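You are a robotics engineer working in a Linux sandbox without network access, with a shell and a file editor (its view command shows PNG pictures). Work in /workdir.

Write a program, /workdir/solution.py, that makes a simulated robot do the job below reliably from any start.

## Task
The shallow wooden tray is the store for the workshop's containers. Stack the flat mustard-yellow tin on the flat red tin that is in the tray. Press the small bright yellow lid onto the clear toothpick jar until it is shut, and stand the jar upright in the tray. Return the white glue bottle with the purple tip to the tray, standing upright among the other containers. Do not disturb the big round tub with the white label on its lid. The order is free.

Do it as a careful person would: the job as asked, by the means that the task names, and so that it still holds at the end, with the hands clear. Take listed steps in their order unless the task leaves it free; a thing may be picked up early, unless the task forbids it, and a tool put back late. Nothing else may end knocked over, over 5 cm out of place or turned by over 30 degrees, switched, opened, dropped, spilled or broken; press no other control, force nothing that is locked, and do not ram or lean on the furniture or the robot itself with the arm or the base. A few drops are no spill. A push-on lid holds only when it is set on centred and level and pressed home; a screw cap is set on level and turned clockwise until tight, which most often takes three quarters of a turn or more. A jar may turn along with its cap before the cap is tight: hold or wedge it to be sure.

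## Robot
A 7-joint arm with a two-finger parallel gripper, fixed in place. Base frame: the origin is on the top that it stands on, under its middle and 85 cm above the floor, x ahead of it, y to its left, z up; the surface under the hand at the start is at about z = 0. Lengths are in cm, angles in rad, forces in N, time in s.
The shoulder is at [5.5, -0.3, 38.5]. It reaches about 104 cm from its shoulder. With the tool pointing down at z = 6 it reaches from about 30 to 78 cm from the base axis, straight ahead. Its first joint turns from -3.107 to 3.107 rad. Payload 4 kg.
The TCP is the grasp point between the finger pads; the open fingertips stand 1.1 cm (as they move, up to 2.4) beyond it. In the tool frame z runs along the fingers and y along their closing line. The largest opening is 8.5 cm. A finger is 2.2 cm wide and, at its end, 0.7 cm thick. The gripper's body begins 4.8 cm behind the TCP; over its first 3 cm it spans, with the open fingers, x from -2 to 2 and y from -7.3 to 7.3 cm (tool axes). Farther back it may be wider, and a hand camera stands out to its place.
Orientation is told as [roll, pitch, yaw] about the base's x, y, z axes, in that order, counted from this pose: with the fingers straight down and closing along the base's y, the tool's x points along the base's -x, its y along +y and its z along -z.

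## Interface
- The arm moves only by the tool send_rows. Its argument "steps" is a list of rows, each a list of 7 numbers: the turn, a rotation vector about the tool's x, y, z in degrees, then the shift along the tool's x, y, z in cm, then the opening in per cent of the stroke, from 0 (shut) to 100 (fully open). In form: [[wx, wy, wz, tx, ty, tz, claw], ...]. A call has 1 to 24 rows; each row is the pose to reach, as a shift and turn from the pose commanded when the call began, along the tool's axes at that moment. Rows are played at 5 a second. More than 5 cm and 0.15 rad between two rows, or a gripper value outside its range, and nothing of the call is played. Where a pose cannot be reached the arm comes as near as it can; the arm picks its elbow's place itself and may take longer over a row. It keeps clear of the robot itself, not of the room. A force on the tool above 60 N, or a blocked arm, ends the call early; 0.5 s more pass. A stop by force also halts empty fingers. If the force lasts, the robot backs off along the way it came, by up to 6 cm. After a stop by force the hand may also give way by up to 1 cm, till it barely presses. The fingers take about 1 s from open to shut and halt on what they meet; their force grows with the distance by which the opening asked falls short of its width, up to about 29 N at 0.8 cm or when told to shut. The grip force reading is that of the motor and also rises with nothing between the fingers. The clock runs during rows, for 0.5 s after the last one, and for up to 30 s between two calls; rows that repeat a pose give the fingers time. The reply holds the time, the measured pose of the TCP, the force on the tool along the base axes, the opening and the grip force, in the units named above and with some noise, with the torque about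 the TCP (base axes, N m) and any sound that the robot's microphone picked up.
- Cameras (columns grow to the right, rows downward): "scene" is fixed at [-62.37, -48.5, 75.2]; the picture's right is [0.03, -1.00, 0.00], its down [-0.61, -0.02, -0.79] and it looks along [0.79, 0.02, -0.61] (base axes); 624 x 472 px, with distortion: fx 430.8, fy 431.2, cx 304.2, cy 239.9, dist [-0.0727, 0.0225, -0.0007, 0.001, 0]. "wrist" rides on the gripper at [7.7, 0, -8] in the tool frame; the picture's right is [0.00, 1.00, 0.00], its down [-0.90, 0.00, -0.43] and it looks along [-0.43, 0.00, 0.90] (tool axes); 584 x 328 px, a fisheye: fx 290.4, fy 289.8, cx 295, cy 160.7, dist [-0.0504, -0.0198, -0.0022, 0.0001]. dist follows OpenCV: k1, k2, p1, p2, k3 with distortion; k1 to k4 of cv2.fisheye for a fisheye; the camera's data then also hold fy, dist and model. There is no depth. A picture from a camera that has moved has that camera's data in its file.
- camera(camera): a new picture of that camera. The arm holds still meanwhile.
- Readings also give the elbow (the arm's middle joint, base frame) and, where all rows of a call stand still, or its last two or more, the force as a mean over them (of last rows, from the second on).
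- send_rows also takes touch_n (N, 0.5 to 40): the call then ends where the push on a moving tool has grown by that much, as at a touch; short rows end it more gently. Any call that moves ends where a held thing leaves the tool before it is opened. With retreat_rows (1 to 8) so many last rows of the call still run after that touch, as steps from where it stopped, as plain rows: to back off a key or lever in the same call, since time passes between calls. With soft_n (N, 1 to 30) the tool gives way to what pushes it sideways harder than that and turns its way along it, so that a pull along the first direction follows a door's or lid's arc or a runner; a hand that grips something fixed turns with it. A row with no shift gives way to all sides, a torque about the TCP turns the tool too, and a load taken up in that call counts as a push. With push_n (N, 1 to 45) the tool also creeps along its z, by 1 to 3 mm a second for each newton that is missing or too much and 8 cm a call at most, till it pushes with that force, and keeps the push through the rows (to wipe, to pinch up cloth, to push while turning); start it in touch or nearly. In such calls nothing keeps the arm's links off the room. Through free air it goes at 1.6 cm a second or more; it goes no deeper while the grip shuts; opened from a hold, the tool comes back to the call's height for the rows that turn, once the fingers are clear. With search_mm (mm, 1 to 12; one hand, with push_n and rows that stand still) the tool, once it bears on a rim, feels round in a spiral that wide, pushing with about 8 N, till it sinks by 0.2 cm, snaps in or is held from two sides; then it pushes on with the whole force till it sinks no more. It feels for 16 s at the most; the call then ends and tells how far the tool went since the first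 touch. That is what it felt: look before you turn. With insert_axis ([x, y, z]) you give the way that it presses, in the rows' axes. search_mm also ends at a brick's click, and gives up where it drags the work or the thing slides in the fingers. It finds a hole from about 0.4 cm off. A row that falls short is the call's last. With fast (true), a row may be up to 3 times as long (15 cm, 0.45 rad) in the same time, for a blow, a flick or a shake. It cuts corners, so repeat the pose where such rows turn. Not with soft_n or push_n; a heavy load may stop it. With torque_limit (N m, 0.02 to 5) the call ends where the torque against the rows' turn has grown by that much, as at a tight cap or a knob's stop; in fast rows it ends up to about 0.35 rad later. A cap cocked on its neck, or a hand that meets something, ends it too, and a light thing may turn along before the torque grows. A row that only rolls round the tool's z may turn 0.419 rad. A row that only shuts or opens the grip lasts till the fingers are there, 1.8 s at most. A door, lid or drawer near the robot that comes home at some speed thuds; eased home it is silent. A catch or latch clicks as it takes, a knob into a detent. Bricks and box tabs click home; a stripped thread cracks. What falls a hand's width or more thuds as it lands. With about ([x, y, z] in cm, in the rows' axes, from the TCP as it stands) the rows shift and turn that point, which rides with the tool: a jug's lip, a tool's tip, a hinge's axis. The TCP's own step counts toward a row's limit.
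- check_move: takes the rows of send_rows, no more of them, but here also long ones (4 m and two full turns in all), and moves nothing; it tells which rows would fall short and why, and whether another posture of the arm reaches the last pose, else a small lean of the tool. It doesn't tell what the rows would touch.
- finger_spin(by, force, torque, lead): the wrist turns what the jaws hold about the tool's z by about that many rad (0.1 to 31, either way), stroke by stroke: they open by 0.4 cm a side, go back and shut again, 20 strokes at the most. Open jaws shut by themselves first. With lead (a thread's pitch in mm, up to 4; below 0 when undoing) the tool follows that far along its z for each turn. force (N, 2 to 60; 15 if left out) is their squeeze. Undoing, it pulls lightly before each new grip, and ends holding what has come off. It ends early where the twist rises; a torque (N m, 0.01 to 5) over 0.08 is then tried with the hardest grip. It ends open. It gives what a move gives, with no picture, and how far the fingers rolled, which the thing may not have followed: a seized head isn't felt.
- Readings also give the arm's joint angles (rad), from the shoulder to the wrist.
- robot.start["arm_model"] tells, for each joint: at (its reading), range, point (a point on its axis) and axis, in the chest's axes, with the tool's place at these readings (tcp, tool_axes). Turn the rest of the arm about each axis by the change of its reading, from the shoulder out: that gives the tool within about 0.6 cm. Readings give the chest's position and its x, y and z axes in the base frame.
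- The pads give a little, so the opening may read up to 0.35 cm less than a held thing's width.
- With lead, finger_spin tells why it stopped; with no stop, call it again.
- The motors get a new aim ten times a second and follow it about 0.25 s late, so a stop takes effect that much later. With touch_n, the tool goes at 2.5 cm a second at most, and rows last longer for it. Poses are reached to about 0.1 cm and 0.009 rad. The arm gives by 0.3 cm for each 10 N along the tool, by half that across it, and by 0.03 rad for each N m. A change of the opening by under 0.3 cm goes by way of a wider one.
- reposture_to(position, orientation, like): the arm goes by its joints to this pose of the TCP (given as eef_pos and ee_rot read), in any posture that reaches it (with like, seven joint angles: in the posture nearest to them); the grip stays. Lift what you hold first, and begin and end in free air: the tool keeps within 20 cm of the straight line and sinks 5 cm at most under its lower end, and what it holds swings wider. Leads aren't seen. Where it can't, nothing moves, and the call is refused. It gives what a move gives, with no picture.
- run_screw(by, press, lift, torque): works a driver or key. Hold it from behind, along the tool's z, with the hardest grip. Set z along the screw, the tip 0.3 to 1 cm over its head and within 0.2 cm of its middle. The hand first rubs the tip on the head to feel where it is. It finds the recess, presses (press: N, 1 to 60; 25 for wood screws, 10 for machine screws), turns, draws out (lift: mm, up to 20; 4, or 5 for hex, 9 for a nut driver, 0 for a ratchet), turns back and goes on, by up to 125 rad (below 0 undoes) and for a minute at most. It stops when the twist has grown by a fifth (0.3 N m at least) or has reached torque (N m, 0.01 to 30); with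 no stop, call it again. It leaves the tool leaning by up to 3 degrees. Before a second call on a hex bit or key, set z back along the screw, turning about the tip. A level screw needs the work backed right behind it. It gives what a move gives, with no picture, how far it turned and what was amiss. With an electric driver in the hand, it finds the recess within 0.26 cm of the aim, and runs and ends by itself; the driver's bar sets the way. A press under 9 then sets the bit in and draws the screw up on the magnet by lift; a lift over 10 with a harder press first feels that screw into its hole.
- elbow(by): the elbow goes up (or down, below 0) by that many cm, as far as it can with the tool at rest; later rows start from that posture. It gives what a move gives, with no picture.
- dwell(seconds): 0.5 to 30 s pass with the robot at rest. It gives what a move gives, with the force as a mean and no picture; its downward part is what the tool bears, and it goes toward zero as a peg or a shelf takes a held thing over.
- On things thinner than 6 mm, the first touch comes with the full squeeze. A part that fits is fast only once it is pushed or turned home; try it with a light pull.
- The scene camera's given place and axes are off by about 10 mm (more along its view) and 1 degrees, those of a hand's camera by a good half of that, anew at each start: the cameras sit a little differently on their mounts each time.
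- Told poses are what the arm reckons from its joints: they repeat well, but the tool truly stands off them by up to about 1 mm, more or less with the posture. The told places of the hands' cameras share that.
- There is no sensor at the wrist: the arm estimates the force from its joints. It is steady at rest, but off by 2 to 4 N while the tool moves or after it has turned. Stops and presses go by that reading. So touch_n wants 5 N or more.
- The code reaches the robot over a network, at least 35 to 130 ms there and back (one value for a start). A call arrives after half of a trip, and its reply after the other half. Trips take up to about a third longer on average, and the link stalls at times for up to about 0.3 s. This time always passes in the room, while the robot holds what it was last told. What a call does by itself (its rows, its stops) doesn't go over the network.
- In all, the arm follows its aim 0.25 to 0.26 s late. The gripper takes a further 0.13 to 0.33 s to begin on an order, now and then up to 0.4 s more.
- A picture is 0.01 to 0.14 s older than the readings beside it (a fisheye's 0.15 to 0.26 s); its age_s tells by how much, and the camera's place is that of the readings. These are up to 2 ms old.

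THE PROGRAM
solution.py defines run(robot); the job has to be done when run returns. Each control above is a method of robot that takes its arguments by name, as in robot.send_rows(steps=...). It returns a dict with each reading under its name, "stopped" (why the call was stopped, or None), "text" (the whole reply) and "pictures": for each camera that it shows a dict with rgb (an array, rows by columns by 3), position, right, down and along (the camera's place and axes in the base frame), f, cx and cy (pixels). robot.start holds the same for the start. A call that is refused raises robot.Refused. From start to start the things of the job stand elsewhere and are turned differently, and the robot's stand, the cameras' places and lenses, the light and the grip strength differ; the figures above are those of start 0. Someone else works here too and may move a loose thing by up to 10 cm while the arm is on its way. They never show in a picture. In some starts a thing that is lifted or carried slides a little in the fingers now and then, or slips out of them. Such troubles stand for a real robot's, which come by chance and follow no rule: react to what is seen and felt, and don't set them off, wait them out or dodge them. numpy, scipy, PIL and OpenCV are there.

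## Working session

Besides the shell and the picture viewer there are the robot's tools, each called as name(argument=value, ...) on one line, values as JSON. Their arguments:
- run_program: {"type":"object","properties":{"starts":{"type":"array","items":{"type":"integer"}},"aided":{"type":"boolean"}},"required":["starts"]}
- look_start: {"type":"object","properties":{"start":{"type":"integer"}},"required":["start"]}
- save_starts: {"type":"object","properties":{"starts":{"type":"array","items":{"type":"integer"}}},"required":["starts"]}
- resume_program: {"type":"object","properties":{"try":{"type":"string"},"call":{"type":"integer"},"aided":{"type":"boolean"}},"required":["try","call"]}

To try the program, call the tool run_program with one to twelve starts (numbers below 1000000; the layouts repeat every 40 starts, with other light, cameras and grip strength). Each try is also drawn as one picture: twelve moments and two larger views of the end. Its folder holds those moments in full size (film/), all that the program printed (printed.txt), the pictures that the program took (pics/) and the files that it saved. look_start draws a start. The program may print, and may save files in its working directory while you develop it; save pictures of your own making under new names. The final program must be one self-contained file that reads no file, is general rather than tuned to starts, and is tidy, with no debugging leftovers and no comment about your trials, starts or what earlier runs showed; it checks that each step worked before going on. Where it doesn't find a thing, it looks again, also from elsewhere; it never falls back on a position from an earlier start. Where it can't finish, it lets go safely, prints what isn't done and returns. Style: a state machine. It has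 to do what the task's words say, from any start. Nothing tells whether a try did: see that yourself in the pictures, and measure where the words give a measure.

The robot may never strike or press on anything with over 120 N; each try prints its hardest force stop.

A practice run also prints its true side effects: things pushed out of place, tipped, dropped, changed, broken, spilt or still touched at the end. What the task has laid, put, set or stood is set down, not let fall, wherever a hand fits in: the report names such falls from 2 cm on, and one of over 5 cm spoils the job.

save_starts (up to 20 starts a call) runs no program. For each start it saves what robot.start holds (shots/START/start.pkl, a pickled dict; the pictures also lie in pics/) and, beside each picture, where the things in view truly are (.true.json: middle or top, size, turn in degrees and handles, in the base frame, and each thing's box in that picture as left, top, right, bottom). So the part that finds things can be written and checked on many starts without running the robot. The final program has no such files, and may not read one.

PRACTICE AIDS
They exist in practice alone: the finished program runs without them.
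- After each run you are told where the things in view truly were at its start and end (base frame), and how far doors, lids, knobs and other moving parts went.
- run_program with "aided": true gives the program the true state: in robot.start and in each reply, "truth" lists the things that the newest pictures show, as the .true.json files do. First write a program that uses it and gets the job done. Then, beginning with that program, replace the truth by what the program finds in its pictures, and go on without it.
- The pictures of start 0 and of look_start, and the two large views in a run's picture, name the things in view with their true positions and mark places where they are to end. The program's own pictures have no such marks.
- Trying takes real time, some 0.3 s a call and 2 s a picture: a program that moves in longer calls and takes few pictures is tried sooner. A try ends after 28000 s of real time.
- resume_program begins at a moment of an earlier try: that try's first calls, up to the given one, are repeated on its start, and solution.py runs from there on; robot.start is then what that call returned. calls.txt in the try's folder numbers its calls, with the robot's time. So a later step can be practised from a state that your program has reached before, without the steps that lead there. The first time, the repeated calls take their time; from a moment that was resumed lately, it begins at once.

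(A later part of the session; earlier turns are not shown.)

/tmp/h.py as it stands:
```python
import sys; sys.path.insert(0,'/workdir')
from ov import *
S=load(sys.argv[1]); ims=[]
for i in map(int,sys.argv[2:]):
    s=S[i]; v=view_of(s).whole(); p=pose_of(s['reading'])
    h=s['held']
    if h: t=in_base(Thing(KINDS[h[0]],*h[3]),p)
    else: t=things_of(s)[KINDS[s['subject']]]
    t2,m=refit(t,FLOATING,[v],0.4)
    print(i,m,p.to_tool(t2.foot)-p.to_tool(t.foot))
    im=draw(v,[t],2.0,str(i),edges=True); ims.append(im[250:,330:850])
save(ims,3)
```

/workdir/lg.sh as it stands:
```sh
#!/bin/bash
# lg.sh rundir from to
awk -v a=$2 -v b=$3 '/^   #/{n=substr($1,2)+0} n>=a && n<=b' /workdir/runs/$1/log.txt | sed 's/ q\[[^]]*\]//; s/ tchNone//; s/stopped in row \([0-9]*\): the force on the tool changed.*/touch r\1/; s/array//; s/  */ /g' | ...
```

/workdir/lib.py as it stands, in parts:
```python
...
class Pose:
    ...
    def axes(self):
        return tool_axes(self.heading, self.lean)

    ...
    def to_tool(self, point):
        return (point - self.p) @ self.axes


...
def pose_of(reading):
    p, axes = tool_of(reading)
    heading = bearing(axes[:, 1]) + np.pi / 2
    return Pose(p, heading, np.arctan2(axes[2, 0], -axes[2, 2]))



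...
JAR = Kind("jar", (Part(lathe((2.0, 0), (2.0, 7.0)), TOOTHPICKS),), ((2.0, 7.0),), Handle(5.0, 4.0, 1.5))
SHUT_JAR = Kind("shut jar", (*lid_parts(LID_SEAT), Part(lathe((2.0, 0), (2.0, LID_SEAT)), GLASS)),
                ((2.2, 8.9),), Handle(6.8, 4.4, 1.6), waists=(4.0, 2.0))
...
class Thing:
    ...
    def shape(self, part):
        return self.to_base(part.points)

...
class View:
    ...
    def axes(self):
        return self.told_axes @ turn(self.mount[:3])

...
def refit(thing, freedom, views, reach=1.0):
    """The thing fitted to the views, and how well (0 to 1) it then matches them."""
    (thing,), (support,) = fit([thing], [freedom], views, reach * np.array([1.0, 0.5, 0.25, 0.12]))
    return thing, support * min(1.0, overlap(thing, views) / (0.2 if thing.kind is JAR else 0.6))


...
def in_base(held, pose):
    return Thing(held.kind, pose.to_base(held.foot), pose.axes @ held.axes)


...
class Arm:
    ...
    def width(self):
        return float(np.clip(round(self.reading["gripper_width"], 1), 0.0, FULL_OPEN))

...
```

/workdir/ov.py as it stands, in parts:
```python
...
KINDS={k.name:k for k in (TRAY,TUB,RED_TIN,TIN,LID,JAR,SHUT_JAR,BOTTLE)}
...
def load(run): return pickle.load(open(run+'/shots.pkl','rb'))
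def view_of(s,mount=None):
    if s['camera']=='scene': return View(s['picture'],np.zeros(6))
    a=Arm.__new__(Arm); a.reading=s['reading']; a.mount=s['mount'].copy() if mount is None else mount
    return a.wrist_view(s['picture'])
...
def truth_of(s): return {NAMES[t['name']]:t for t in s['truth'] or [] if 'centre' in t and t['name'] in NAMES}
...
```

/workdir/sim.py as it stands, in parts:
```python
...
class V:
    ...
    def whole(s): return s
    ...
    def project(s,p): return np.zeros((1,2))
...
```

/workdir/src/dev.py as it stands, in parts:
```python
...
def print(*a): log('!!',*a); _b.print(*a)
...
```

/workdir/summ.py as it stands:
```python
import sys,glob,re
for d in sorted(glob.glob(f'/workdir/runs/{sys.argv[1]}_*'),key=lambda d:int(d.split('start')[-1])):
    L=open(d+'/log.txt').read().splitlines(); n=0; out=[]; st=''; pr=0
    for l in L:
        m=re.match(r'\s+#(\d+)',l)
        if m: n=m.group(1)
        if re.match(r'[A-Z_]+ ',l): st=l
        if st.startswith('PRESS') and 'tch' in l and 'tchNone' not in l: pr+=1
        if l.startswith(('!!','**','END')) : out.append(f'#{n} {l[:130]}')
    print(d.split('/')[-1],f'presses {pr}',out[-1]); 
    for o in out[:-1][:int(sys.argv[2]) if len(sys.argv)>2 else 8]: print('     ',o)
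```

run_program(starts=[100,101,102,103,104,105,106,107,108,109,110,111], aided=true)

```text
start 100: the program ran to its end; ended at 339 s after 199 calls; force stops 0; side effects: none; picture: runs/019_start100/film.png
truly, at the start (base frame, cm): wax tin middle [19.8, -19.8, 1.2], turned -45.0 degrees; stain tin middle [42.1, -22.3, 1.6], turned -45.0 degrees; toothpick jar middle [31.1, -8.5, 3.5], turned -45.0 degrees; parts tray top [40.3, -30.4, 0.4], turned -45.0 degrees; glue bottle middle [54.3, -65.8, 8.8], turned -161.0 degrees; wood filler tub middle [33.9, -33.2, 4.8], turned -45.0 degrees; lid middle [33.9, -33.2, 9.2], turned -45.0 degrees; parts tray middle [40.3, -30.4, 2.0], turned -45.0 degrees; stain tin lid middle [42.1, -22.3, 2.5], turned -45.0 degrees; wax tin lid middle [19.8, -19.8, 2.2], turned -45.0 degrees; toothpick jar lid middle [63.6, -39.6, 1.4], turned -45.0 degrees
truly, at the end (base frame, cm): toothpick jar middle [43.6, -34.5, 3.9], turned -37.0 degrees; parts tray top [40.3, -30.4, 0.4], turned -45.0 degrees; glue bottle middle [47.4, -28.9, 9.1], turned -133.0 degrees; wood filler tub middle [33.9, -33.2, 4.8], turned -45.0 degrees; lid middle [33.9, -33.2, 9.2], turned -45.0 degrees; toothpick jar lid middle [43.6, -34.5, 7.9], turned -88.0 degrees; wax tin lid middle [42.1, -22.4, 5.1], turned -41.0 degrees; parts tray middle [40.3, -30.4, 2.0], turned -45.0 degrees
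truly, parts that move: left low cupboard door turns from 0 (shut) to 108 (open) degrees: 0 at the start, 0 to 0 on the way, 0 at the end
carry: stopped in row 8: the held thing left the tool; the commanded pose is now the measured one
The bottle has slid by 2.2 cm in the fingers.
carry: the bottle needs a fresh grip
set_down: the bottle has left the fingers
The bottle has slid by 1.6 cm in the fingers.

start 101: the program ran to its end; ended at 225 s after 129 calls; force stops 0; side effects: none; picture: runs/019_start101/film.png
truly, at the start (base frame, cm): wax tin middle [16.3, -23.3, 1.2], turned -45.0 degrees; stain tin middle [38.5, -25.8, 1.6], turned -45.0 degrees; toothpick jar middle [27.6, -12.0, 3.5], turned -45.0 degrees; parts tray top [36.8, -33.9, 0.4], turned -45.0 degrees; glue bottle middle [47.0, -63.1, 8.8], turned 168.0 degrees; wood filler tub middle [30.4, -36.8, 4.8], turned -45.0 degrees; lid middle [30.4, -36.8, 9.2], turned -45.0 degrees; parts tray middle [36.8, -33.9, 2.0], turned -45.0 degrees; stain tin lid middle [38.5, -25.8, 2.5], turned -45.0 degrees; wax tin lid middle [16.3, -23.3, 2.2], turned -45.0 degrees; toothpick middle [27.5, -13.3, 3.5], turned -45.0 degrees; toothpick middle [28.3, -13.2, 3.5], turned 97.0 degrees; toothpick middle [27.8, -13.1, 3.6], turned 81.0 degrees; toothpick middle [28.7, -12.9, 3.6], turned -138.0 degrees
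truly, at the end (base frame, cm): wax tin middle [38.7, -25.8, 4.2], turned 33.0 degrees; stain tin middle [38.6, -25.8, 1.6], turned -45.0 degrees; toothpick jar middle [40.0, -38.0, 3.9], turned -31.0 degrees; parts tray top [36.8, -33.9, 0.4], turned -45.0 degrees; glue bottle middle [44.2, -32.2, 9.1], turned -175.0 degrees; wood filler tub middle [30.4, -36.8, 4.8], turned -45.0 degrees; toothpick jar lid middle [40.0, -38.0, 7.9], turned -16.0 degrees; lid middle [30.4, -36.8, 9.2], turned -45.0 degrees; wax tin lid middle [38.7, -25.8, 5.1], turned 33.0 degrees; toothpick middle [41.3, -38.3, 3.9], turned 7.0 degrees; toothpick middle [40.9, -38.6, 3.9], turned -18.0 degrees; toothpick middle [41.4, -38.5, 3.9], turned -108.0 degrees; toothpick middle [40.9, -38.9, 3.9], turned -120.0 degrees; toothpick middle [40.7, -39.3, 3.9], turned 115.0 degrees; toothpick middle [39.8, -39.4, 3.9], turned -29.0 degrees; stain tin lid middle [38.6, -25.8, 2.5], turned -45.0 degrees
truly, parts that move: left low cupboard door turns from 0 (shut) to 108 (open) degrees: 0 at the start, 0 to 0 on the way, 0 at the end

start 102: the program ran to its end; ended at 218 s after 127 calls; force stops 0; side effects: none; picture: runs/019_start102/film.png
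truly, at the start (base frame, cm): wax tin middle [0.0, -28.0, 1.2], turned -90.0 degrees; stain tin middle [14.0, -45.5, 1.6], turned -90.0 degrees; toothpick jar middle [16.0, -28.0, 3.5], turned -90.0 degrees; parts tray top [7.0, -50.0, 0.4], turned -90.0 degrees; glue bottle middle [22.0, -84.6, 8.8], turned -171.0 degrees; wood filler tub middle [0.5, -47.5, 4.8], turned -90.0 degrees; toothpick middle [16.5, -26.9, 3.5], turned -27.0 degrees; toothpick middle [15.5, -27.2, 3.6], turned 114.0 degrees; toothpick middle [14.7, -28.3, 3.5], turned 147.0 degrees; stain tin lid middle [14.0, -45.5, 2.5], turned -90.0 degrees; lid middle [0.5, -47.5, 9.2], turned -90.0 degrees; wax tin lid middle [0.0, -28.0, 2.2], turned -90.0 degrees; parts tray middle [7.0, -50.0, 2.0], turned -90.0 degrees
truly, at the end (base frame, cm): wax tin middle [13.8, -45.5, 4.2], turned -27.0 degrees; stain tin middle [14.0, -45.5, 1.6], turned -90.0 degrees; toothpick jar middle [6.8, -55.2, 3.9], turned -82.0 degrees; glue bottle middle [13.7, -54.0, 9.1], turned -175.0 degrees; wood filler tub middle [0.5, -47.5, 4.8], turned -90.0 degrees; lid middle [0.5, -47.5, 9.2], turned -90.0 degrees; toothpick jar lid middle [6.8, -55.2, 7.9], turned -36.0 degrees; wax tin lid middle [13.8, -45.5, 5.1], turned -27.0 degrees; parts tray middle [7.0, -50.0, 2.0], turned -90.0 degrees; stain tin lid middle [14.0, -45.5, 2.5], turned -90.0 degrees
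truly, parts that move: left low cupboard door turns from 0 (shut) to 108 (open) degrees: 0 at the start, 0 to 0 on the way, 0 at the end

start 103: the program ran to its end; ended at 222 s after 128 calls; force stops 0; side effects: none; picture: runs/019_start103/film.png
truly, at the start (base frame, cm): wax tin middle [5.0, -23.0, 1.2], turned -90.0 degrees; stain tin middle [19.0, -40.5, 1.6], turned -90.0 degrees; toothpick jar middle [21.0, -23.0, 3.5], turned -90.0 degrees; parts tray top [12.0, -45.0, 0.4], turned -90.0 degrees; glue bottle middle [1.7, -85.2, 8.8], turned -32.0 degrees; wood filler tub middle [5.5, -42.5, 4.8], turned -90.0 degrees; lid middle [5.5, -42.5, 9.2], turned -90.0 degrees; stain tin lid middle [19.0, -40.5, 2.5], turned -90.0 degrees; parts tray middle [12.0, -45.0, 2.0], turned -90.0 degrees; wax tin lid middle [5.0, -23.0, 2.2], turned -90.0 degrees; toothpick jar lid middle [22.0, -68.0, 1.4], turned -90.0 degrees
truly, at the end (base frame, cm): wax tin middle [19.0, -40.6, 4.2], turned -129.0 degrees; stain tin middle [19.0, -40.5, 1.6], turned -90.0 degrees; toothpick jar middle [11.3, -50.2, 3.9], turned -86.0 degrees; glue bottle middle [18.3, -49.0, 9.1], turned -16.0 degrees; wood filler tub middle [5.5, -42.5, 4.8], turned -90.0 degrees; lid middle [5.5, -42.5, 9.2], turned -90.0 degrees; toothpick jar lid middle [11.3, -50.2, 7.9], turned -81.0 degrees; wax tin lid middle [19.0, -40.6, 5.1], turned -129.0 degrees; parts tray middle [12.0, -45.0, 2.0], turned -90.0 degrees; stain tin lid middle [19.0, -40.5, 2.5], turned -90.0 degrees

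start 104: the program ran to its end; ended at 214 s after 127 calls; force stops 0; side effects: none; picture: runs/019_start104/film.png
truly, at the start (base frame, cm): wax tin middle [19.8, -19.8, 1.2], turned -45.0 degrees; stain tin middle [42.1, -22.3, 1.6], turned -45.0 degrees; toothpick jar middle [31.1, -8.5, 3.5], turned -45.0 degrees; parts tray top [40.3, -30.4, 0.4], turned -45.0 degrees; glue bottle middle [55.4, -65.2, 8.8], turned 148.0 degrees; wood filler tub middle [34.0, -33.2, 4.8], turned -45.0 degrees; stain tin lid middle [42.1, -22.3, 2.5], turned -45.0 degrees; lid middle [34.0, -33.2, 9.2], turned -45.0 degrees; toothpick middle [30.5, -9.0, 3.6], turned -60.0 degrees; toothpick middle [30.7, -7.4, 3.5], turned 18.0 degrees; toothpick middle [30.4, -7.6, 3.6], turned 34.0 degrees; toothpick middle [30.2, -8.2, 3.6], turned 159.0 degrees; toothpick middle [30.3, -7.9, 3.5], turned 143.0 degrees; toothpick middle [29.9, -7.9, 3.6], turned 50.0 degrees; parts tray middle [40.3, -30.4, 2.0], turned -45.0 degrees; toothpick jar lid middle [63.7, -39.6, 1.4], turned -45.0 degrees
truly, at the end (base frame, cm): wax tin middle [42.2, -22.3, 4.2], turned -41.0 degrees; stain tin middle [42.1, -22.3, 1.6], turned -45.0 degrees; toothpick jar middle [43.6, -34.7, 3.9], turned 21.0 degrees; parts tray top [40.3, -30.4, 0.4], turned -45.0 degrees; glue bottle middle [47.6, -29.0, 9.1], turned 167.0 degrees; wood filler tub middle [34.0, -33.2, 4.8], turned -45.0 degrees; toothpick jar lid middle [43.6, -34.7, 7.9], turned 38.0 degrees; lid middle [34.0, -33.2, 9.2], turned -45.0 degrees; wax tin lid middle [42.2, -22.3, 5.1], turned -41.0 degrees; stain tin lid middle [42.1, -22.3, 2.5], turned -45.0 degrees; parts tray middle [40.3, -30.4, 2.0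], turned -45.0 degrees
truly, parts that move: left low cupboard door turns from 0 (shut) to 108 (open) degrees: 0 at the start, 0 to 0 on the way, 0 at the end

start 105: the program ran to its end; ended at 219 s after 130 calls; force stops 0; side effects: none; picture: runs/019_start105/film.png
truly, at the start (base frame, cm): wax tin middle [16.3, -23.3, 1.2], turned -45.0 degrees; stain tin middle [38.5, -25.8, 1.6], turned -45.0 degrees; toothpick jar middle [27.6, -12.0, 3.5], turned -45.0 degrees; parts tray top [36.8, -33.9, 0.4], turned -45.0 degrees; glue bottle middle [37.8, -62.3, 8.8], turned -74.0 degrees; wood filler tub middle [30.4, -36.8, 4.8], turned -45.0 degrees; lid middle [30.4, -36.8, 9.2], turned -45.0 degrees; wax tin lid middle [16.3, -23.3, 2.2], turned -45.0 degrees; parts tray middle [36.8, -33.9, 2.0], turned -45.0 degrees; stain tin lid middle [38.5, -25.8, 2.5], turned -45.0 degrees
truly, at the end (base frame, cm): wax tin middle [38.4, -25.8, 4.2], turned 34.0 degrees; stain tin middle [38.5, -25.8, 1.6], turned -45.0 degrees; toothpick jar middle [39.8, -38.1, 3.9], turned -34.0 degrees; glue bottle middle [43.8, -32.4, 9.1], turned -42.0 degrees; wood filler tub middle [30.4, -36.8, 4.8], turned -45.0 degrees; lid middle [30.4, -36.8, 9.2], turned -45.0 degrees; toothpick jar lid middle [39.8, -38.1, 7.9], turned -85.0 degrees; wax tin lid middle [38.4, -25.8, 5.1], turned 34.0 degrees; parts tray middle [36.8, -33.9, 2.0], turned -45.0 degrees; stain tin lid middle [38.5, -25.8, 2.5], turned -45.0 degrees
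truly, parts that move: left low cupboard door turns from 0 (shut) to 108 (open) degrees: 0 at the start, 0 to 0 on the way, 0 at the end

start 106: the program ran to its end; ended at 217 s after 128 calls; force stops 0; side effects: none; picture: runs/019_start106/film.png
truly, at the start (base frame, cm): wax tin middle [0.0, -28.0, 1.2], turned -90.0 degrees; stain tin middle [14.0, -45.5, 1.6], turned -90.0 degrees; toothpick jar middle [16.0, -28.0, 3.5], turned -90.0 degrees; parts tray top [7.0, -50.0, 0.4], turned -90.0 degrees; glue bottle middle [22.4, -84.0, 8.8], turned -28.0 degrees; wood filler tub middle [0.5, -47.5, 4.8], turned -90.0 degrees; lid middle [0.5, -47.5, 9.2], turned -90.0 degrees; wax tin lid middle [0.0, -28.0, 2.2], turned -90.0 degrees; parts tray middle [7.0, -50.0, 2.0], turned -90.0 degrees; stain tin lid middle [14.0, -45.5, 2.5], turned -90.0 degrees
truly, at the end (base frame, cm): wax tin middle [14.0, -45.5, 4.2], turned -27.0 degrees; stain tin middle [14.0, -45.5, 1.6], turned -90.0 degrees; toothpick jar middle [6.2, -55.0, 3.9], turned -20.0 degrees; parts tray top [7.0, -50.0, 0.4], turned -90.0 degrees; glue bottle middle [13.2, -54.0, 9.1], turned -32.0 degrees; wood filler tub middle [0.5, -47.5, 4.8], turned -90.0 degrees; lid middle [0.5, -47.5, 9.2], turned -90.0 degrees; toothpick jar lid middle [6.2, -55.0, 7.9], turned 30.0 degrees; wax tin lid middle [14.0, -45.5, 5.1], turned -27.0 degrees; toothpick middle [6.0, -56.3, 3.9], turned -143.0 degrees; stain tin lid middle [14.0, -45.5, 2.5], turned -90.0 degrees; parts tray middle [7.0, -50.0, 2.0], turned -90.0 degrees
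truly, parts that move: left low cupboard door turns from 0 (shut) to 108 (open) degrees: 0 at the start, 0 to 0 on the way, 0 at the end

start 107: the program ran to its end; ended at 288 s after 159 calls; force stops 0; side effects: none; picture: runs/019_start107/film.png
truly, at the start (base frame, cm): wax tin middle [19.8, -19.8, 1.2], turned -45.0 degrees; stain tin middle [42.1, -22.3, 1.6], turned -45.0 degrees; toothpick jar middle [31.1, -8.5, 3.5], turned -45.0 degrees; parts tray top [40.3, -30.4, 0.4], turned -45.0 degrees; glue bottle middle [74.1, -64.7, 8.8], turned 104.0 degrees; wood filler tub middle [34.0, -33.2, 4.8], turned -45.0 degrees; toothpick middle [31.6, -7.6, 3.5], turned -91.0 degrees; toothpick middle [31.8, -8.4, 3.5], turned 3.0 degrees; toothpick middle [31.5, -9.0, 3.5], turned -45.0 degrees; toothpick middle [31.1, -9.3, 3.6], turned 65.0 degrees; toothpick middle [30.8, -9.3, 3.5], turned -77.0 degrees; stain tin lid middle [42.1, -22.3, 2.5], turned -45.0 degrees; wax tin lid middle [19.8, -19.8, 2.2], turned -45.0 degrees; lid middle [34.0, -33.2, 9.2], turned -45.0 degrees; parts tray middle [40.3, -30.4, 2.0], turned -45.0 degrees
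truly, at the end (base frame, cm): wax tin middle [42.1, -22.3, 4.2], turned -41.0 degrees; stain tin middle [42.1, -22.3, 1.6], turned -45.0 degrees; toothpick jar middle [43.8, -34.2, 3.9], turned -34.0 degrees; glue bottle middle [47.8, -28.4, 9.1], turned 117.0 degrees; wood filler tub middle [34.0, -33.2, 4.8], turned -45.0 degrees; lid middle [34.0, -33.2, 9.2], turned -45.0 degrees; toothpick jar lid middle [43.8, -34.2, 7.9], turned -26.0 degrees; wax tin lid middle [42.1, -22.3, 5.1], turned -41.0 degrees; parts tray middle [40.3, -30.4, 2.0], turned -45.0 degrees; stain tin lid middle [42.1, -22.3, 2.5], turned -45.0 degrees
carry: the bottle has left the fingers

start 108: the program ran to its end; ended at 241 s after 132 calls; force stops 0; side effects: none; picture: runs/019_start108/film.png
truly, at the start (base frame, cm): wax tin middle [19.8, -19.8, 1.2], turned -45.0 degrees; stain tin middle [42.1, -22.3, 1.6], turned -45.0 degrees; toothpick jar middle [31.1, -8.5, 3.5], turned -45.0 degrees; parts tray top [40.3, -30.4, 0.4], turned -45.0 degrees; glue bottle middle [61.3, -71.8, 8.8], turned 156.0 degrees; wood filler tub middle [34.0, -33.2, 4.8], turned -45.0 degrees; lid middle [34.0, -33.2, 9.2], turned -45.0 degrees; stain tin lid middle [42.1, -22.3, 2.5], turned -45.0 degrees; parts tray middle [40.3, -30.4, 2.0], turned -45.0 degrees; toothpick jar lid middle [63.7, -39.6, 1.4], turned -45.0 degrees; wax tin lid middle [19.8, -19.8, 2.2], turned -45.0 degrees
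truly, at the end (base frame, cm): wax tin middle [42.3, -22.4, 4.2], turned 19.0 degrees; stain tin middle [42.1, -22.3, 1.6], turned -45.0 degrees; toothpick jar middle [43.4, -34.5, 3.9], turned -34.0 degrees; parts tray top [40.3, -30.4, 0.4], turned -45.0 degrees; glue bottle middle [47.5, -29.1, 9.1], turned 173.0 degrees; wood filler tub middle [34.0, -33.2, 4.8], turned -45.0 degrees; lid middle [34.0, -33.2, 9.2], turned -45.0 degrees; toothpick jar lid middle [43.4, -34.5, 7.9], turned -27.0 degrees; wax tin lid middle [42.3, -22.4, 5.1], turned 19.0 degrees; stain tin lid middle [42.1, -22.3, 2.5], turned -45.0 degrees; parts tray middle [40.3, -30.4, 2.0], turned -45.0 degrees
truly, parts that move: left low cupboard door turns from 0 (shut) to 108 (open) degrees: 0 at the start, 0 to 0 on the way, 0 at the end

start 109: the program ran to its end; ended at 245 s after 133 calls; force stops 0; side effects: none; picture: runs/019_start109/film.png
truly, at the start (base frame, cm): wax tin middle [19.8, -19.8, 1.2], turned -45.0 degrees; stain tin middle [42.1, -22.3, 1.6], turned -45.0 degrees; toothpick jar middle [31.1, -8.5, 3.5], turned -45.0 degrees; parts tray top [40.3, -30.4, 0.4], turned -45.0 degrees; glue bottle middle [46.2, -54.4, 8.8], turned 160.0 degrees; wood filler tub middle [33.9, -33.2, 4.8], turned -45.0 degrees; lid middle [33.9, -33.2, 9.2], turned -45.0 degrees; wax tin lid middle [19.8, -19.8, 2.2], turned -45.0 degrees; parts tray middle [40.3, -30.4, 2.0], turned -45.0 degrees; stain tin lid middle [42.1, -22.3, 2.5], turned -45.0 degrees
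truly, at the end (base frame, cm): wax tin middle [42.1, -22.3, 4.2], turned -41.0 degrees; stain tin middle [42.1, -22.3, 1.6], turned -45.0 degrees; toothpick jar middle [43.7, -34.2, 3.9], turned -31.0 degrees; parts tray top [40.3, -30.4, 0.4], turned -45.0 degrees; glue bottle middle [47.7, -28.5, 9.1], turned -151.0 degrees; wood filler tub middle [33.9, -33.2, 4.8], turned -45.0 degrees; toothpick jar lid middle [43.7, -34.2, 7.9], turned -24.0 degrees; lid middle [33.9, -33.2, 9.2], turned -45.0 degrees; wax tin lid middle [42.1, -22.3, 5.1], turned -41.0 degrees; toothpick middle [45.0, -34.8, 3.9], turned -115.0 degrees; toothpick middle [44.9, -35.1, 3.9], turned 126.0 degrees; stain tin lid middle [42.1, -22.3, 2.5], turned -45.0 degrees; parts tray middle [40.3, -30.4, 2.0], turned -45.0 degrees
truly, parts that move: left low cupboard door turns from 0 (shut) to 108 (open) degrees: 0 at the start, 0 to 0 on the way, 0 at the end
The bottle has slid by 0.4 cm in the fingers.

start 110: the program ran to its end; ended at 276 s after 161 calls; force stops 0; side effects: none; picture: runs/019_start110/film.png
truly, at the start (base frame, cm): wax tin middle [0.0, -23.0, 1.2], turned -90.0 degrees; stain tin middle [14.0, -40.5, 1.6], turned -90.0 degrees; toothpick jar middle [16.0, -23.0, 3.5], turned -90.0 degrees; glue bottle middle [13.7, -76.1, 8.8], turned 154.0 degrees; wood filler tub middle [0.5, -42.5, 4.8], turned -90.0 degrees; lid middle [0.5, -42.5, 9.2], turned -90.0 degrees; wax tin lid middle [0.0, -23.0, 2.2], turned -90.0 degrees; parts tray middle [7.0, -45.0, 2.0], turned -90.0 degrees; stain tin lid middle [14.0, -40.5, 2.5], turned -90.0 degrees
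truly, at the end (base frame, cm): wax tin middle [13.9, -40.5, 4.2], turned -113.0 degrees; stain tin middle [14.0, -40.5, 1.6], turned -90.0 degrees; toothpick jar middle [6.3, -50.2, 3.9], turned -93.0 degrees; parts tray top [7.0, -45.0, 0.4], turned -90.0 degrees; glue bottle middle [13.1, -49.0, 9.1], turned 157.0 degrees; wood filler tub middle [0.5, -42.5, 4.8], turned -90.0 degrees; lid middle [0.5, -42.5, 9.2], turned -90.0 degrees; toothpick jar lid middle [6.3, -50.2, 7.9], turned -178.0 degrees; wax tin lid middle [13.9, -40.5, 5.1], turned -113.0 degrees; stain tin lid middle [14.0, -40.5, 2.5], turned -90.0 degrees; parts tray middle [7.0, -45.0, 2.0], turned -90.0 degrees
The bottle stands 2 cm from where it was.
The lid has slid by 0.3 cm in the fingers.
carry: the lid needs a fresh grip

start 111: the program ran to its end; ended at 269 s after 162 calls; force stops 0; side effects: none; picture: runs/019_start111/film.png
truly, at the start (base frame, cm): wax tin middle [5.0, -28.0, 1.2], turned -90.0 degrees; stain tin middle [19.0, -45.5, 1.6], turned -90.0 degrees; toothpick jar middle [21.0, -28.0, 3.5], turned -90.0 degrees; parts tray top [12.0, -50.0, 0.4], turned -90.0 degrees; glue bottle middle [-0.5, -66.1, 8.8], turned 160.0 degrees; wood filler tub middle [5.5, -47.5, 4.8], turned -90.0 degrees; toothpick middle [21.5, -28.4, 3.5], turned -42.0 degrees; toothpick middle [19.7, -28.3, 3.5], turned 147.0 degrees; wax tin lid middle [5.0, -28.0, 2.2], turned -90.0 degrees; stain tin lid middle [19.0, -45.5, 2.5], turned -90.0 degrees
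truly, at the end (base frame, cm): wax tin middle [19.1, -45.7, 4.2], turned -32.0 degrees; stain tin middle [19.0, -45.5, 1.6], turned -90.0 degrees; toothpick jar middle [11.9, -55.1, 3.9], turned -23.0 degrees; parts tray top [12.0, -50.0, 0.4], turned -90.0 degrees; glue bottle middle [18.6, -54.1, 9.1], turned -154.0 degrees; wood filler tub middle [5.5, -47.5, 4.8], turned -90.0 degrees; toothpick jar lid middle [11.9, -55.1, 7.9], turned 32.0 degrees; lid middle [5.5, -47.5, 9.2], turned -90.0 degrees; wax tin lid middle [19.1, -45.7, 5.1], turned -32.0 degrees; stain tin lid middle [19.0, -45.5, 2.5], turned -90.0 degrees; parts tray middle [12.0, -50.0, 2.0], turned -90.0 degrees
truly, parts that move: left low cupboard door turns from 0 (shut) to 108 (open) degrees: 0 at the start, 0 to 0 on the way, 0 at the end
carry: stopped in row 1: the held thing left the tool; the commanded pose is now the measured one
```

```bash
cd /workdir && python summ.py 019 14; cat /tmp/a.txt | cut -c1-260
```

```text
019_start100 presses 3 #199 END [] 18 s cpu 339 s
      #57 !! carry: stopped in row 8: the held thing left the tool; the commanded pose is now the measured one
      #148 ** true slide bottle [0.08 0.41 2.18] tilt 6
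      #148 !! The bottle has slid by 2.2 cm in the fingers.
      #148 !! carry: the bottle needs a fresh grip
      #150 ** true slide bottle [0.14 0.34 2.2 ] tilt 4
      #152 ** true slide bottle [0.31 0.08 3.03] tilt 0
      #152 !! set_down: the bottle has left the fingers
      #183 ** true slide bottle [0.04 0.02 1.61] tilt 0
      #183 !! The bottle has slid by 1.6 cm in the fingers.
      #185 ** true slide bottle [0.  0.1 2.1] tilt 0
019_start101 presses 2 #129 END [] 11 s cpu 225 s
019_start102 presses 2 #127 END [] 10 s cpu 218 s
019_start103 presses 2 #128 END [] 9 s cpu 222 s
019_start104 presses 2 #127 END [] 9 s cpu 214 s
019_start105 presses 2 #130 END [] 10 s cpu 219 s
019_start106 presses 2 #128 END [] 9 s cpu 217 s
019_start107 presses 2 #159 END [] 12 s cpu 288 s
      #111 ** true slide bottle [-1.65 -0.01  1.61] tilt 0
      #113 ** true slide bottle [-2.76  0.06  2.64] tilt 0
      #113 !! carry: the bottle has left the fingers
019_start108 presses 3 #132 END [] 10 s cpu 241 s
019_start109 presses 3 #133 END [] 12 s cpu 245 s
      #116 ** true slide bottle [0.   0.05 0.44] tilt 1
      #116 !! The bottle has slid by 0.4 cm in the fingers.
      #118 ** true slide bottle [-0.02  0.03  0.39] tilt 0
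019_start110 presses 3 #161 END [] 13 s cpu 276 s
      #43 !! The bottle stands 2 cm from where it was.
      #63 !! The lid has slid by 0.3 cm in the fingers.
      #63 !! carry: the lid needs a fresh grip
019_start111 presses 2 #162 END [] 11 s cpu 269 s
      #54 !! carry: stopped in row 1: the held thing left the tool; the commanded pose is now the measured one
2 5 FAIL [ 8. 12.] tilt3.1 az-42 tin:h2,l0.0,r-0.7>0(l0.0,r-0.7) tin:h2,l0.0,r0.0>H(l0.0,r-0.7) tin:h2,l0.0,r-0.7>0(l0.0,r-0.7) tin:h2,l0.0,r0.0>H(l0.0,r-0.7) {'choose: no way is found to move the lid': 3}
['lid', 'out'] 13 / 14 cpu [ 6.9 65.1] moves 2.4
2 5 FAIL [ 5. -3.] tilt3.1 az24 tin:h2,l0.0,r-0.7>0(l0.0,r-0.7) tin:h2,l0.0,r0.0>H(l0.0,r-0.7) tin:h2,l0.0,r-0.7>0(l0.0,r-0.7) tin:h2,l0.0,r0.0>H(l0.0,r-0.7) {'choose: no way is found to move the lid': 3}
6 44 FAIL [ 1. -3.] tilt3.1 az85 tin:h2,l0.0,r-0.7>0(l0.0,r-0.7) tin:h2,l0.0,r0.0>H(l0.0,r-0.7) tin:h2,l0.0,r-0.7>0(l0.0,r-0.7) tin:h2,l0.0,r0.0>H(l0.0,r-0.7) {'choose: no way is found to move the lid': 3}
7 47 FAIL [-7. -6.] tilt3.1 az-24 tin:h2,l0.0,r-0.7>0(l0.0,r-0.7) tin:h2,l0.0,r0.0>H(l0.0,r-0.7) tin:h2,l0.0,r-0.7>0(l0.0,r-0.7) tin:h2,l0.0,r0.0>H(l0.0,r-0.7) {'choose: no way is found to move the lid': 3}
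8 48 FAIL [10. -2.] tilt1.6 az117 tin:h2,l-0.1,r0.3>0(l-0.1,r-1.7) tin:h2,l0.2,r0.0>H(l0.2,r-0.5) tin:h2,l-0.1,r0.3>0(l-0.1,r-1.7) tin:h2,l0.2,r0.0>H(l0.2,r-0.5) {'choose: no way is found to move the lid': 3}
11 51 FAIL [ 4. -4.] tilt3.1 az-124 tin:h2,l0.0,r-0.5>0(l0.0,r-0.5) tin:h2,l0.0,r0.0>H(l0.0,r-0.5) tin:h2,l0.0,r-0.5>0(l0.0,r-0.5) tin:h2,l0.0,r0.0>H(l0.0,r-0.5) {'choose: no way is found to move the lid': 3}
12 52 FAIL [-2. -5.] tilt3.1 az-168 tin:h2,l0.0,r-0.7>0(l0.0,r-0.7) tin:h2,l0.0,r0.0>H(l0.0,r-0.7) tin:h2,l0.0,r-0.7>0(l0.0,r-0.7) tin:h2,l0.0,r0.0>H(l0.0,r-0.7) {'choose: no way is found to move the lid': 3}
['lid', 'in'] 8 / 14 cpu [24.4 66.2] moves 3.9
```

```bash
cd /workdir && ./lg.sh 019_start100 141 153 | grep -v "rec "; ./lg.sh 019_start100 176 188| grep -v "rec "; echo; ./lg.sh 019_start107 104 120| grep -v "rec "; echo; ./lg.sh 018_start73 103 116 | grep -v "rec "
```

```text
 #141 t237 n3 p[ 54.04 -65.53 14.83] l0.40 r0.00 F[0.3, -1.1, 1.1] w2.91 f36 
 #143 pic52 [54.3, -65.8, 8.8] tilt 0
 #144 t240 n6 p[ 54. -65.55 16.79] l0.40 r0.00 F[0.3, -0.8, -3.5] w2.91 f36 
CARRY bottle
 #145 t244 n14 p[ 60.64 -51.57 16.78] l0.40 r-0.00 F[0.9, -1.2, -1.9] w2.91 f36 
 #146 pic53 [60.9, -51.7, 10.6] tilt 0
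 #147 t247 n14 p[ 58.15 -38.14 16.91] l0.40 r0.01 F[1.2, -2.1, 2.2] w2.91 f35 
 #148 pic54 [59.0, -39.2, 8.9] tilt 6
** true slide bottle [0.08 0.41 2.18] tilt 6
!! The bottle has slid by 2.2 cm in the fingers.
!! carry: the bottle needs a fresh grip
RECOVER bottle
CARRY bottle
 #149 t251 n6 p[ 59.38 -38.99 18.69] l0.31 r-0.02 F[0.3, -1.4, -2.5] w2.91 f36 
 #150 pic55 [59.7, -39.6, 10.6] tilt 4
** true slide bottle [0.14 0.34 2.2 ] tilt 4
 =
SET_DOWN bottle
 #151 t252 n24 tch6.0 p[ 59.42 -39.1 17.62] l0.32 r-0.02 F[-0.5, 0.1, -0.1] w1.68 f0 touch r6
 #152 pic56 [60.3, -39.8, 8.8] tilt 0
** true slide bottle [0.31 0.08 3.03] tilt 0
!! set_down: the bottle has left the fingers
RECOVER bottle
 #153 t254 n3 p[ 59.34 -39.04 17.51] l0.32 r-0.02 F[-0.4, -0.6, 0.0] w5.07 f0 
 #176 t298 n13 tch8.0 p[ 60.31 -39.83 14.9 ] l0.00 r0.01 F[0.5, -0.8, -0.2] w5.07 f0 
 = bottle [ 60.34 -39.79 0. ] tilt0.00 err[0.04 0.01]
GRASP bottle
 #177 pic65 [60.3, -39.8, 8.8] tilt 0
 #178 t300 n3 p[ 60.31 -39.85 14.95] l0.00 r0.01 F[0.3, -1.1, -0.3] w2.91 f36 
 #180 pic66 [60.3, -39.7, 8.8] tilt 0
 #181 t303 n6 p[ 60.38 -39.85 16.87] l0.00 r0.01 F[-0.4, -0.4, -3.9] w2.88 f36 
CARRY bottle
 #182 t306 n9 p[ 53.88 -34.4 21.36] l0.00 r0.01 F[-0.4, 0.1, -2.7] w2.88 f36 
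 #183 pic67 [53.9, -34.3, 13.6] tilt 0
** true slide bottle [0.04 0.02 1.61] tilt 0
!! The bottle has slid by 1.6 cm in the fingers.
 =
CARRY bottle
 #184 t310 n10 p[ 47.38 -28.98 27.85] l-0.00 r0.00 F[0.5, -0.2, -2.9] w2.88 f37 
 #185 pic68 [47.3, -28.9, 19.6] tilt 0
** true slide bottle [0. 0.1 2.1] tilt 0
 =
SET_DOWN bottle
 #186 t316 n24 tch6.0 p[ 47.32 -29. 17.42] l0.01 r0.00 F[-0.8, 1.0, -1.8] w2.88 f36 touch r24
 #187 t318 n3 p[ 47.33 -29. 17.42] l0.01 r0.00 F[-0.5, 1.0, 0.2] w5.13 f0 
 #188 t319 n5 p[ 47.33 -29.01 21.63] l0.01 r0.00 F[-0.8, 0.5, -0.9] w5.13 f0 
INSPECT bottle

 #104 t191 n14 tch8.0 p[ 73.52 -64.31 14.65] l0.80 r0.01 F[0.3, 0.6, 0.4] w5.08 f0 
 = bottle [ 73.98 -64.73 -0. ] tilt0.00 err[-0.12 -0.03]
GRASP bottle
 #105 pic38 [74.1, -64.7, 8.8] tilt 0
 #106 t193 n3 p[ 73.54 -64.29 14.68] l0.80 r0.01 F[0.2, 1.2, 0.8] w2.92 f28 
 #108 pic39 [74.1, -64.8, 8.8] tilt 0
 #109 t196 n6 p[ 73.6 -64.32 16.97] l0.81 r0.01 F[0.1, 0.2, 1.0] w2.92 f9 
CARRY bottle
 #110 t199 n13 p[ 64.87 -52.27 16.98] l0.81 r0.01 F[0.7, -0.9, 3.6] w2.92 f27 
 #111 pic40 [65.5, -52.8, 8.8] tilt 0
** true slide bottle [-1.65 -0.01 1.61] tilt 0
 #112 t203 n13 p[ 55.07 -39.02 18.5 ] l0.80 r0.00 F[-0.5, 0.0, -0.7] w1.68 f0 
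 #113 pic41 [55.6, -39.5, 8.8] tilt 0
** true slide bottle [-2.76 0.06 2.64] tilt 0
!! carry: the bottle has left the fingers
RECOVER bottle
 #114 t205 n3 p[ 55.06 -38.99 18.48] l0.80 r0.00 F[-0.3, 0.4, -0.6] w5.16 f0 
 #115 t206 n6 p[ 55.06 -38.96 22.99] l0.80 r0.00 F[-0.8, 1.2, 0.3] w5.16 f0 
INSPECT bottle
 #116 t209 n10 p[ 51.41 -42.41 25.67] l0.08 r-0.00 F[1.7, 0.7, -1.1] w5.16 f0 
 #117 t212 n10 p[ 47.42 -46.3 28.79] l0.00 r-0.72 F[1.3, 0.9, -1.3] w5.16 f0 
 #118 t215 n10 p[ 43.39 -50.15 31.8 ] l-0.06 r-1.46 F[1.0, 2.5, -0.9] w5.16 f0 
 #119 t217 n6 p[ 42.11 -51.32 32.79] l-0.30 r-1.46 F[1.4, 2.4, -1.4] w5.16 f0 
 #120 pic42 [55.6, -39.5, 8.8] tilt 0

 #103 t185 n3 p[ 48.16 -66.1 21.52] l0.30 r-0.00 F[2.2, 2.2, -3.8] w5.08 f0 
 #104 t189 n14 tch8.0 p[ 48.2 -66.14 14.85] l0.30 r-0.00 F[-3.5, -1.5, 1.4] w5.08 f0 
 = bottle [ 48.28 -66.35 0. ] tilt0.00 err[0.08 0.15]
GRASP bottle
 #105 pic37 [48.2, -66.5, 8.8] tilt 0
 #106 t190 n3 p[ 48.18 -66.16 14.87] l0.30 r-0.00 F[-2.6, -0.2, 2.4] w2.92 f33 
 #108 pic38 [48.3, -66.4, 8.8] tilt 1
 #109 t194 n6 p[ 48.23 -66.24 17.05] l0.30 r-0.00 F[-1.2, -1.4, 5.4] w2.88 f33 
CARRY bottle
 #110 t197 n12 p[ 60. -56.61 17.06] l0.31 r-0.00 F[-0.9, -2.5, 6.6] w2.88 f33 
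 #111 pic39 [60.3, -56.9, 8.8] tilt 0
!! The bottle has slid by 2.2 cm in the fingers.
!! carry: the bottle needs a fresh grip
RECOVER bottle
CARRY bottle
 #112 t201 n5 p[ 60.06 -56.6 19.03] l0.30 r0.01 F[-2.1, -1.4, -0.7] w2.88 f33 
 #113 pic40 [60.3, -56.9, 10.7] tilt 0
 =
SET_DOWN bottle
 #114 t204 n24 tch6.0 p[ 60.1 -56.64 17.05] l0.30 r0.01 F[2.2, 1.6, -3.4] w2.88 f32 touch r11
 #115 t206 n3 p[ 60.1 -56.64 17.04] l0.30 r0.01 F[1.0, 1.6, -1.9] w5.12 f0 
 #116 t208 n5 p[ 60.04 -56.62 21.44] l0.30 r0.01 F[0.9, 0.6, -0.4] w5.12 f0 
INSPECT bottle
```

```bash
cd /workdir && python /tmp/h.py runs/019_start110 $(./lg.sh 019_start110 55 70 | grep -o "pic[0-9]*" | tr -d 'pic' | head -6); ./lg.sh 019_start110 38 64 | grep "pic\|!!\|^[A-Z]\|rec"
```

```text
21 0.85 [-0.1  -0.09  0.04]
22 0.8333333333333334 [-0.17 -0.13  0.06]
23 0.75 [-0.25 -0.04  0.08]
24 0.75 [-0.01  0.   -0.01]
25 0.7666666666666667 [ 0.03  0.04 -0.01]
 #39 pic15 [13.9, -40.5, 4.2] tilt 0
 rec mustard tin 2 (([ 13.93, -40.36, 3. ]), 0.0, 1.0)
CHOOSE mustard tin
APPROACH lid
 #43 pic16 [17.0, -68.0, 1.4] tilt 0
!! The bottle stands 2 cm from where it was.
CHOOSE lid
APPROACH lid
 #46 pic17 [17.0, -68.0, 1.4] tilt 0
 rec lid 1 (([ 16.98, -67.79, 0. ]), 0.0, 0.97)
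 #48 pic18 [17.0, -68.0, 1.4] tilt 0
 rec lid 1 (([ 16.88, -67.8 , 0. ]), 0.0, 1.0)
GRASP lid
 #51 pic19 [17.0, -68.0, 1.4] tilt 0
 #54 pic20 [16.9, -68.0, 1.4] tilt 0
CARRY lid
 #58 pic21 [15.6, -51.5, 7.4] tilt 0
 #61 pic22 [14.4, -33.3, 9.0] tilt 0
 #63 pic23 [13.5, -18.4, 10.2] tilt 0
!! The lid has slid by 0.3 cm in the fingers.
!! carry: the lid needs a fresh grip
RECOVER lid
CARRY lid
```

```bash
cd /workdir && cat > w1.py <<'E'
import glob,re
from ov import *
for d in sorted(sum([glob.glob(f'runs/{r}_*') for r in sys.argv[1:]],[])):
    S=load(d); ref=None
    for i,s in enumerate(S):
        k=s['subject'] and KINDS[s['subject']]; T=truth_of(s).get(JAR if k is SHUT_JAR else k) if k else None
        if T is None: continue
        p=pose_of(s['reading']); c=p.to_tool(np.array(T['centre']))
        if s['state']=='grasp': ref=c; seen=None
        if s['state']=='carry' and s['held'] and ref is not None:
            if seen is None: seen=Thing(k,*s['held'][3])
            v=view_of(s).whole(); b=in_base(seen,p)
            t,m=refit(b,np.c_[p.axes.T[::2],np.zeros((2,3))],[v],0.4)
            drift=np.linalg.norm(np.subtract(*[v.project(e.shape(e.kind.parts[0])) for e in (t,b)]),axis=1).mean()
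            sh=(p.to_tool(t.foot)-seen.foot)[::2]; tr=(c-ref)[::2]
            pickle.dump((d,i,k.name,tr,sh,drift,m,s['reading']['gripper_width']),open('/tmp/w1.pkl','ab'))
E
rm -f /tmp/w1.pkl; python w1.py 018 019; cat > w2.py <<'E'
import pickle,numpy as np
np.set_printoptions(precision=2,suppress=True)
R=[];f=open('/tmp/w1.pkl','rb')
while True:
    try: R.append(pickle.load(f))
    except EOFError: break
for k in ('mustard tin','lid','shut jar','bottle'):
    r=[x for x in R if x[2]==k and np.linalg.norm(x[3])<0.22]
    A=np.array([[*x[4],x[5],x[6]] for x in r])
    print(k,len(r),'std',A[:,:2].std(0),'max',np.abs(A[:,:3]).max(0),'p90',np.percentile(np.abs(A[:,:3]),90,axis=0),'minmatch',np.sort(A[:,3])[:3])
    for x in R:
        if x[2]==k and (np.linalg.norm(x[3])>=0.22 or x[5]>(2 if k=='lid' else 5)): print('   ',x[0][5:],x[1],'true',x[3],'fit',x[4],round(x[5],1),round(x[6],2),x[7])
E
python w2.py; grep -m2 "^  = " runs/019_start110/log.txt | grep -o "bottle.*" | cut -c1-100
```

```text
mustard tin 32 std [0.06 0.03] max [0.14 0.06 2.64] p90 [0.11 0.05 1.57] minmatch [0.72 0.78 0.8 ]
lid 72 std [0.07 0.07] max [0.25 0.29 3.56] p90 [0.09 0.11 1.68] minmatch [0.47 0.5  0.52]
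    018_start55 42 true [-0.02 -0.74] fit [-0.   -0.77] 11.6 0.77 4.29
    018_start55 43 true [-0.04 -0.71] fit [-0.03 -0.63] 9.8 0.75 4.29
    018_start55 44 true [-0.03 -0.73] fit [ 0.19 -0.82] 9.3 0.62 4.29
    018_start55 45 true [-0.01 -0.67] fit [-0.75  0.26] 8.6 0.43 4.29
    018_start55 46 true [ 0.   -0.78] fit [-0.46 -0.1 ] 9.0 0.57 4.29
    018_start60 24 true [-0.   -0.47] fit [-0.07 -0.38] 8.0 0.77 4.33
    018_start60 25 true [-0.04 -0.47] fit [-0.05 -0.38] 7.7 0.72 4.33
    018_start60 26 true [-0.02 -0.46] fit [-0.04 -0.41] 8.0 0.77 4.33
    019_start106 22 true [-0.01  0.03] fit [-0.09 -0.03] 2.0 0.8 4.37
    019_start106 23 true [0.02 0.06] fit [-0.08 -0.06] 2.3 0.78 4.37
    019_start110 22 true [ 0.11 -0.  ] fit [-0.17  0.06] 2.1 0.62 4.38
    019_start110 23 true [0.11 0.06] fit [-0.25  0.08] 3.2 0.75 4.38
    019_start110 24 true [0.09 0.04] fit [-0.25  0.06] 3.6 0.73 4.38
    019_start110 25 true [0.11 0.09] fit [-0.21  0.07] 2.7 0.78 4.38
shut jar 48 std [0.08 0.06] max [0.2  0.13 3.25] p90 [0.13 0.12 2.03] minmatch [0.65 0.66 0.66]
bottle 41 std [0.07 0.07] max [0.19 0.19 2.32] p90 [0.11 0.09 1.4 ] minmatch [0.52 0.58 0.6 ]
    018_start73 39 true [-0.56  2.12] fit [-0.52  2.12] 22.2 0.87 2.88
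    018_start73 40 true [-0.54  2.2 ] fit [-0.5   2.11] 22.3 0.81 2.88
    019_start100 54 true [0.08 2.18] fit [ 1.15 -0.87] 9.2 0.29 2.91
    019_start100 55 true [0.14 2.2 ] fit [-1.01  0.63] 8.2 0.13 2.91
    019_start100 67 true [0.04 1.61] fit [0.05 1.56] 22.5 0.84 2.88
    019_start100 68 true [0.  2.1] fit [-0.21  2.3 ] 26.9 0.82 2.88
    019_start107 40 true [-1.65  1.61] fit [-1.65  1.61] 6.3 0.72 2.92
    019_start107 41 true [-2.76  2.64] fit [-2.75  2.6 ] 9.7 0.47 1.68
    019_start109 42 true [0.   0.44] fit [0.09 0.42] 7.8 0.77 2.92
    019_start109 43 true [-0.02  0.39] fit [-0.01  0.53] 7.5 0.8 2.92
bottle [ 15.38 -75.62   0.  ] tilt0.00 err[1.68 0.48]
```

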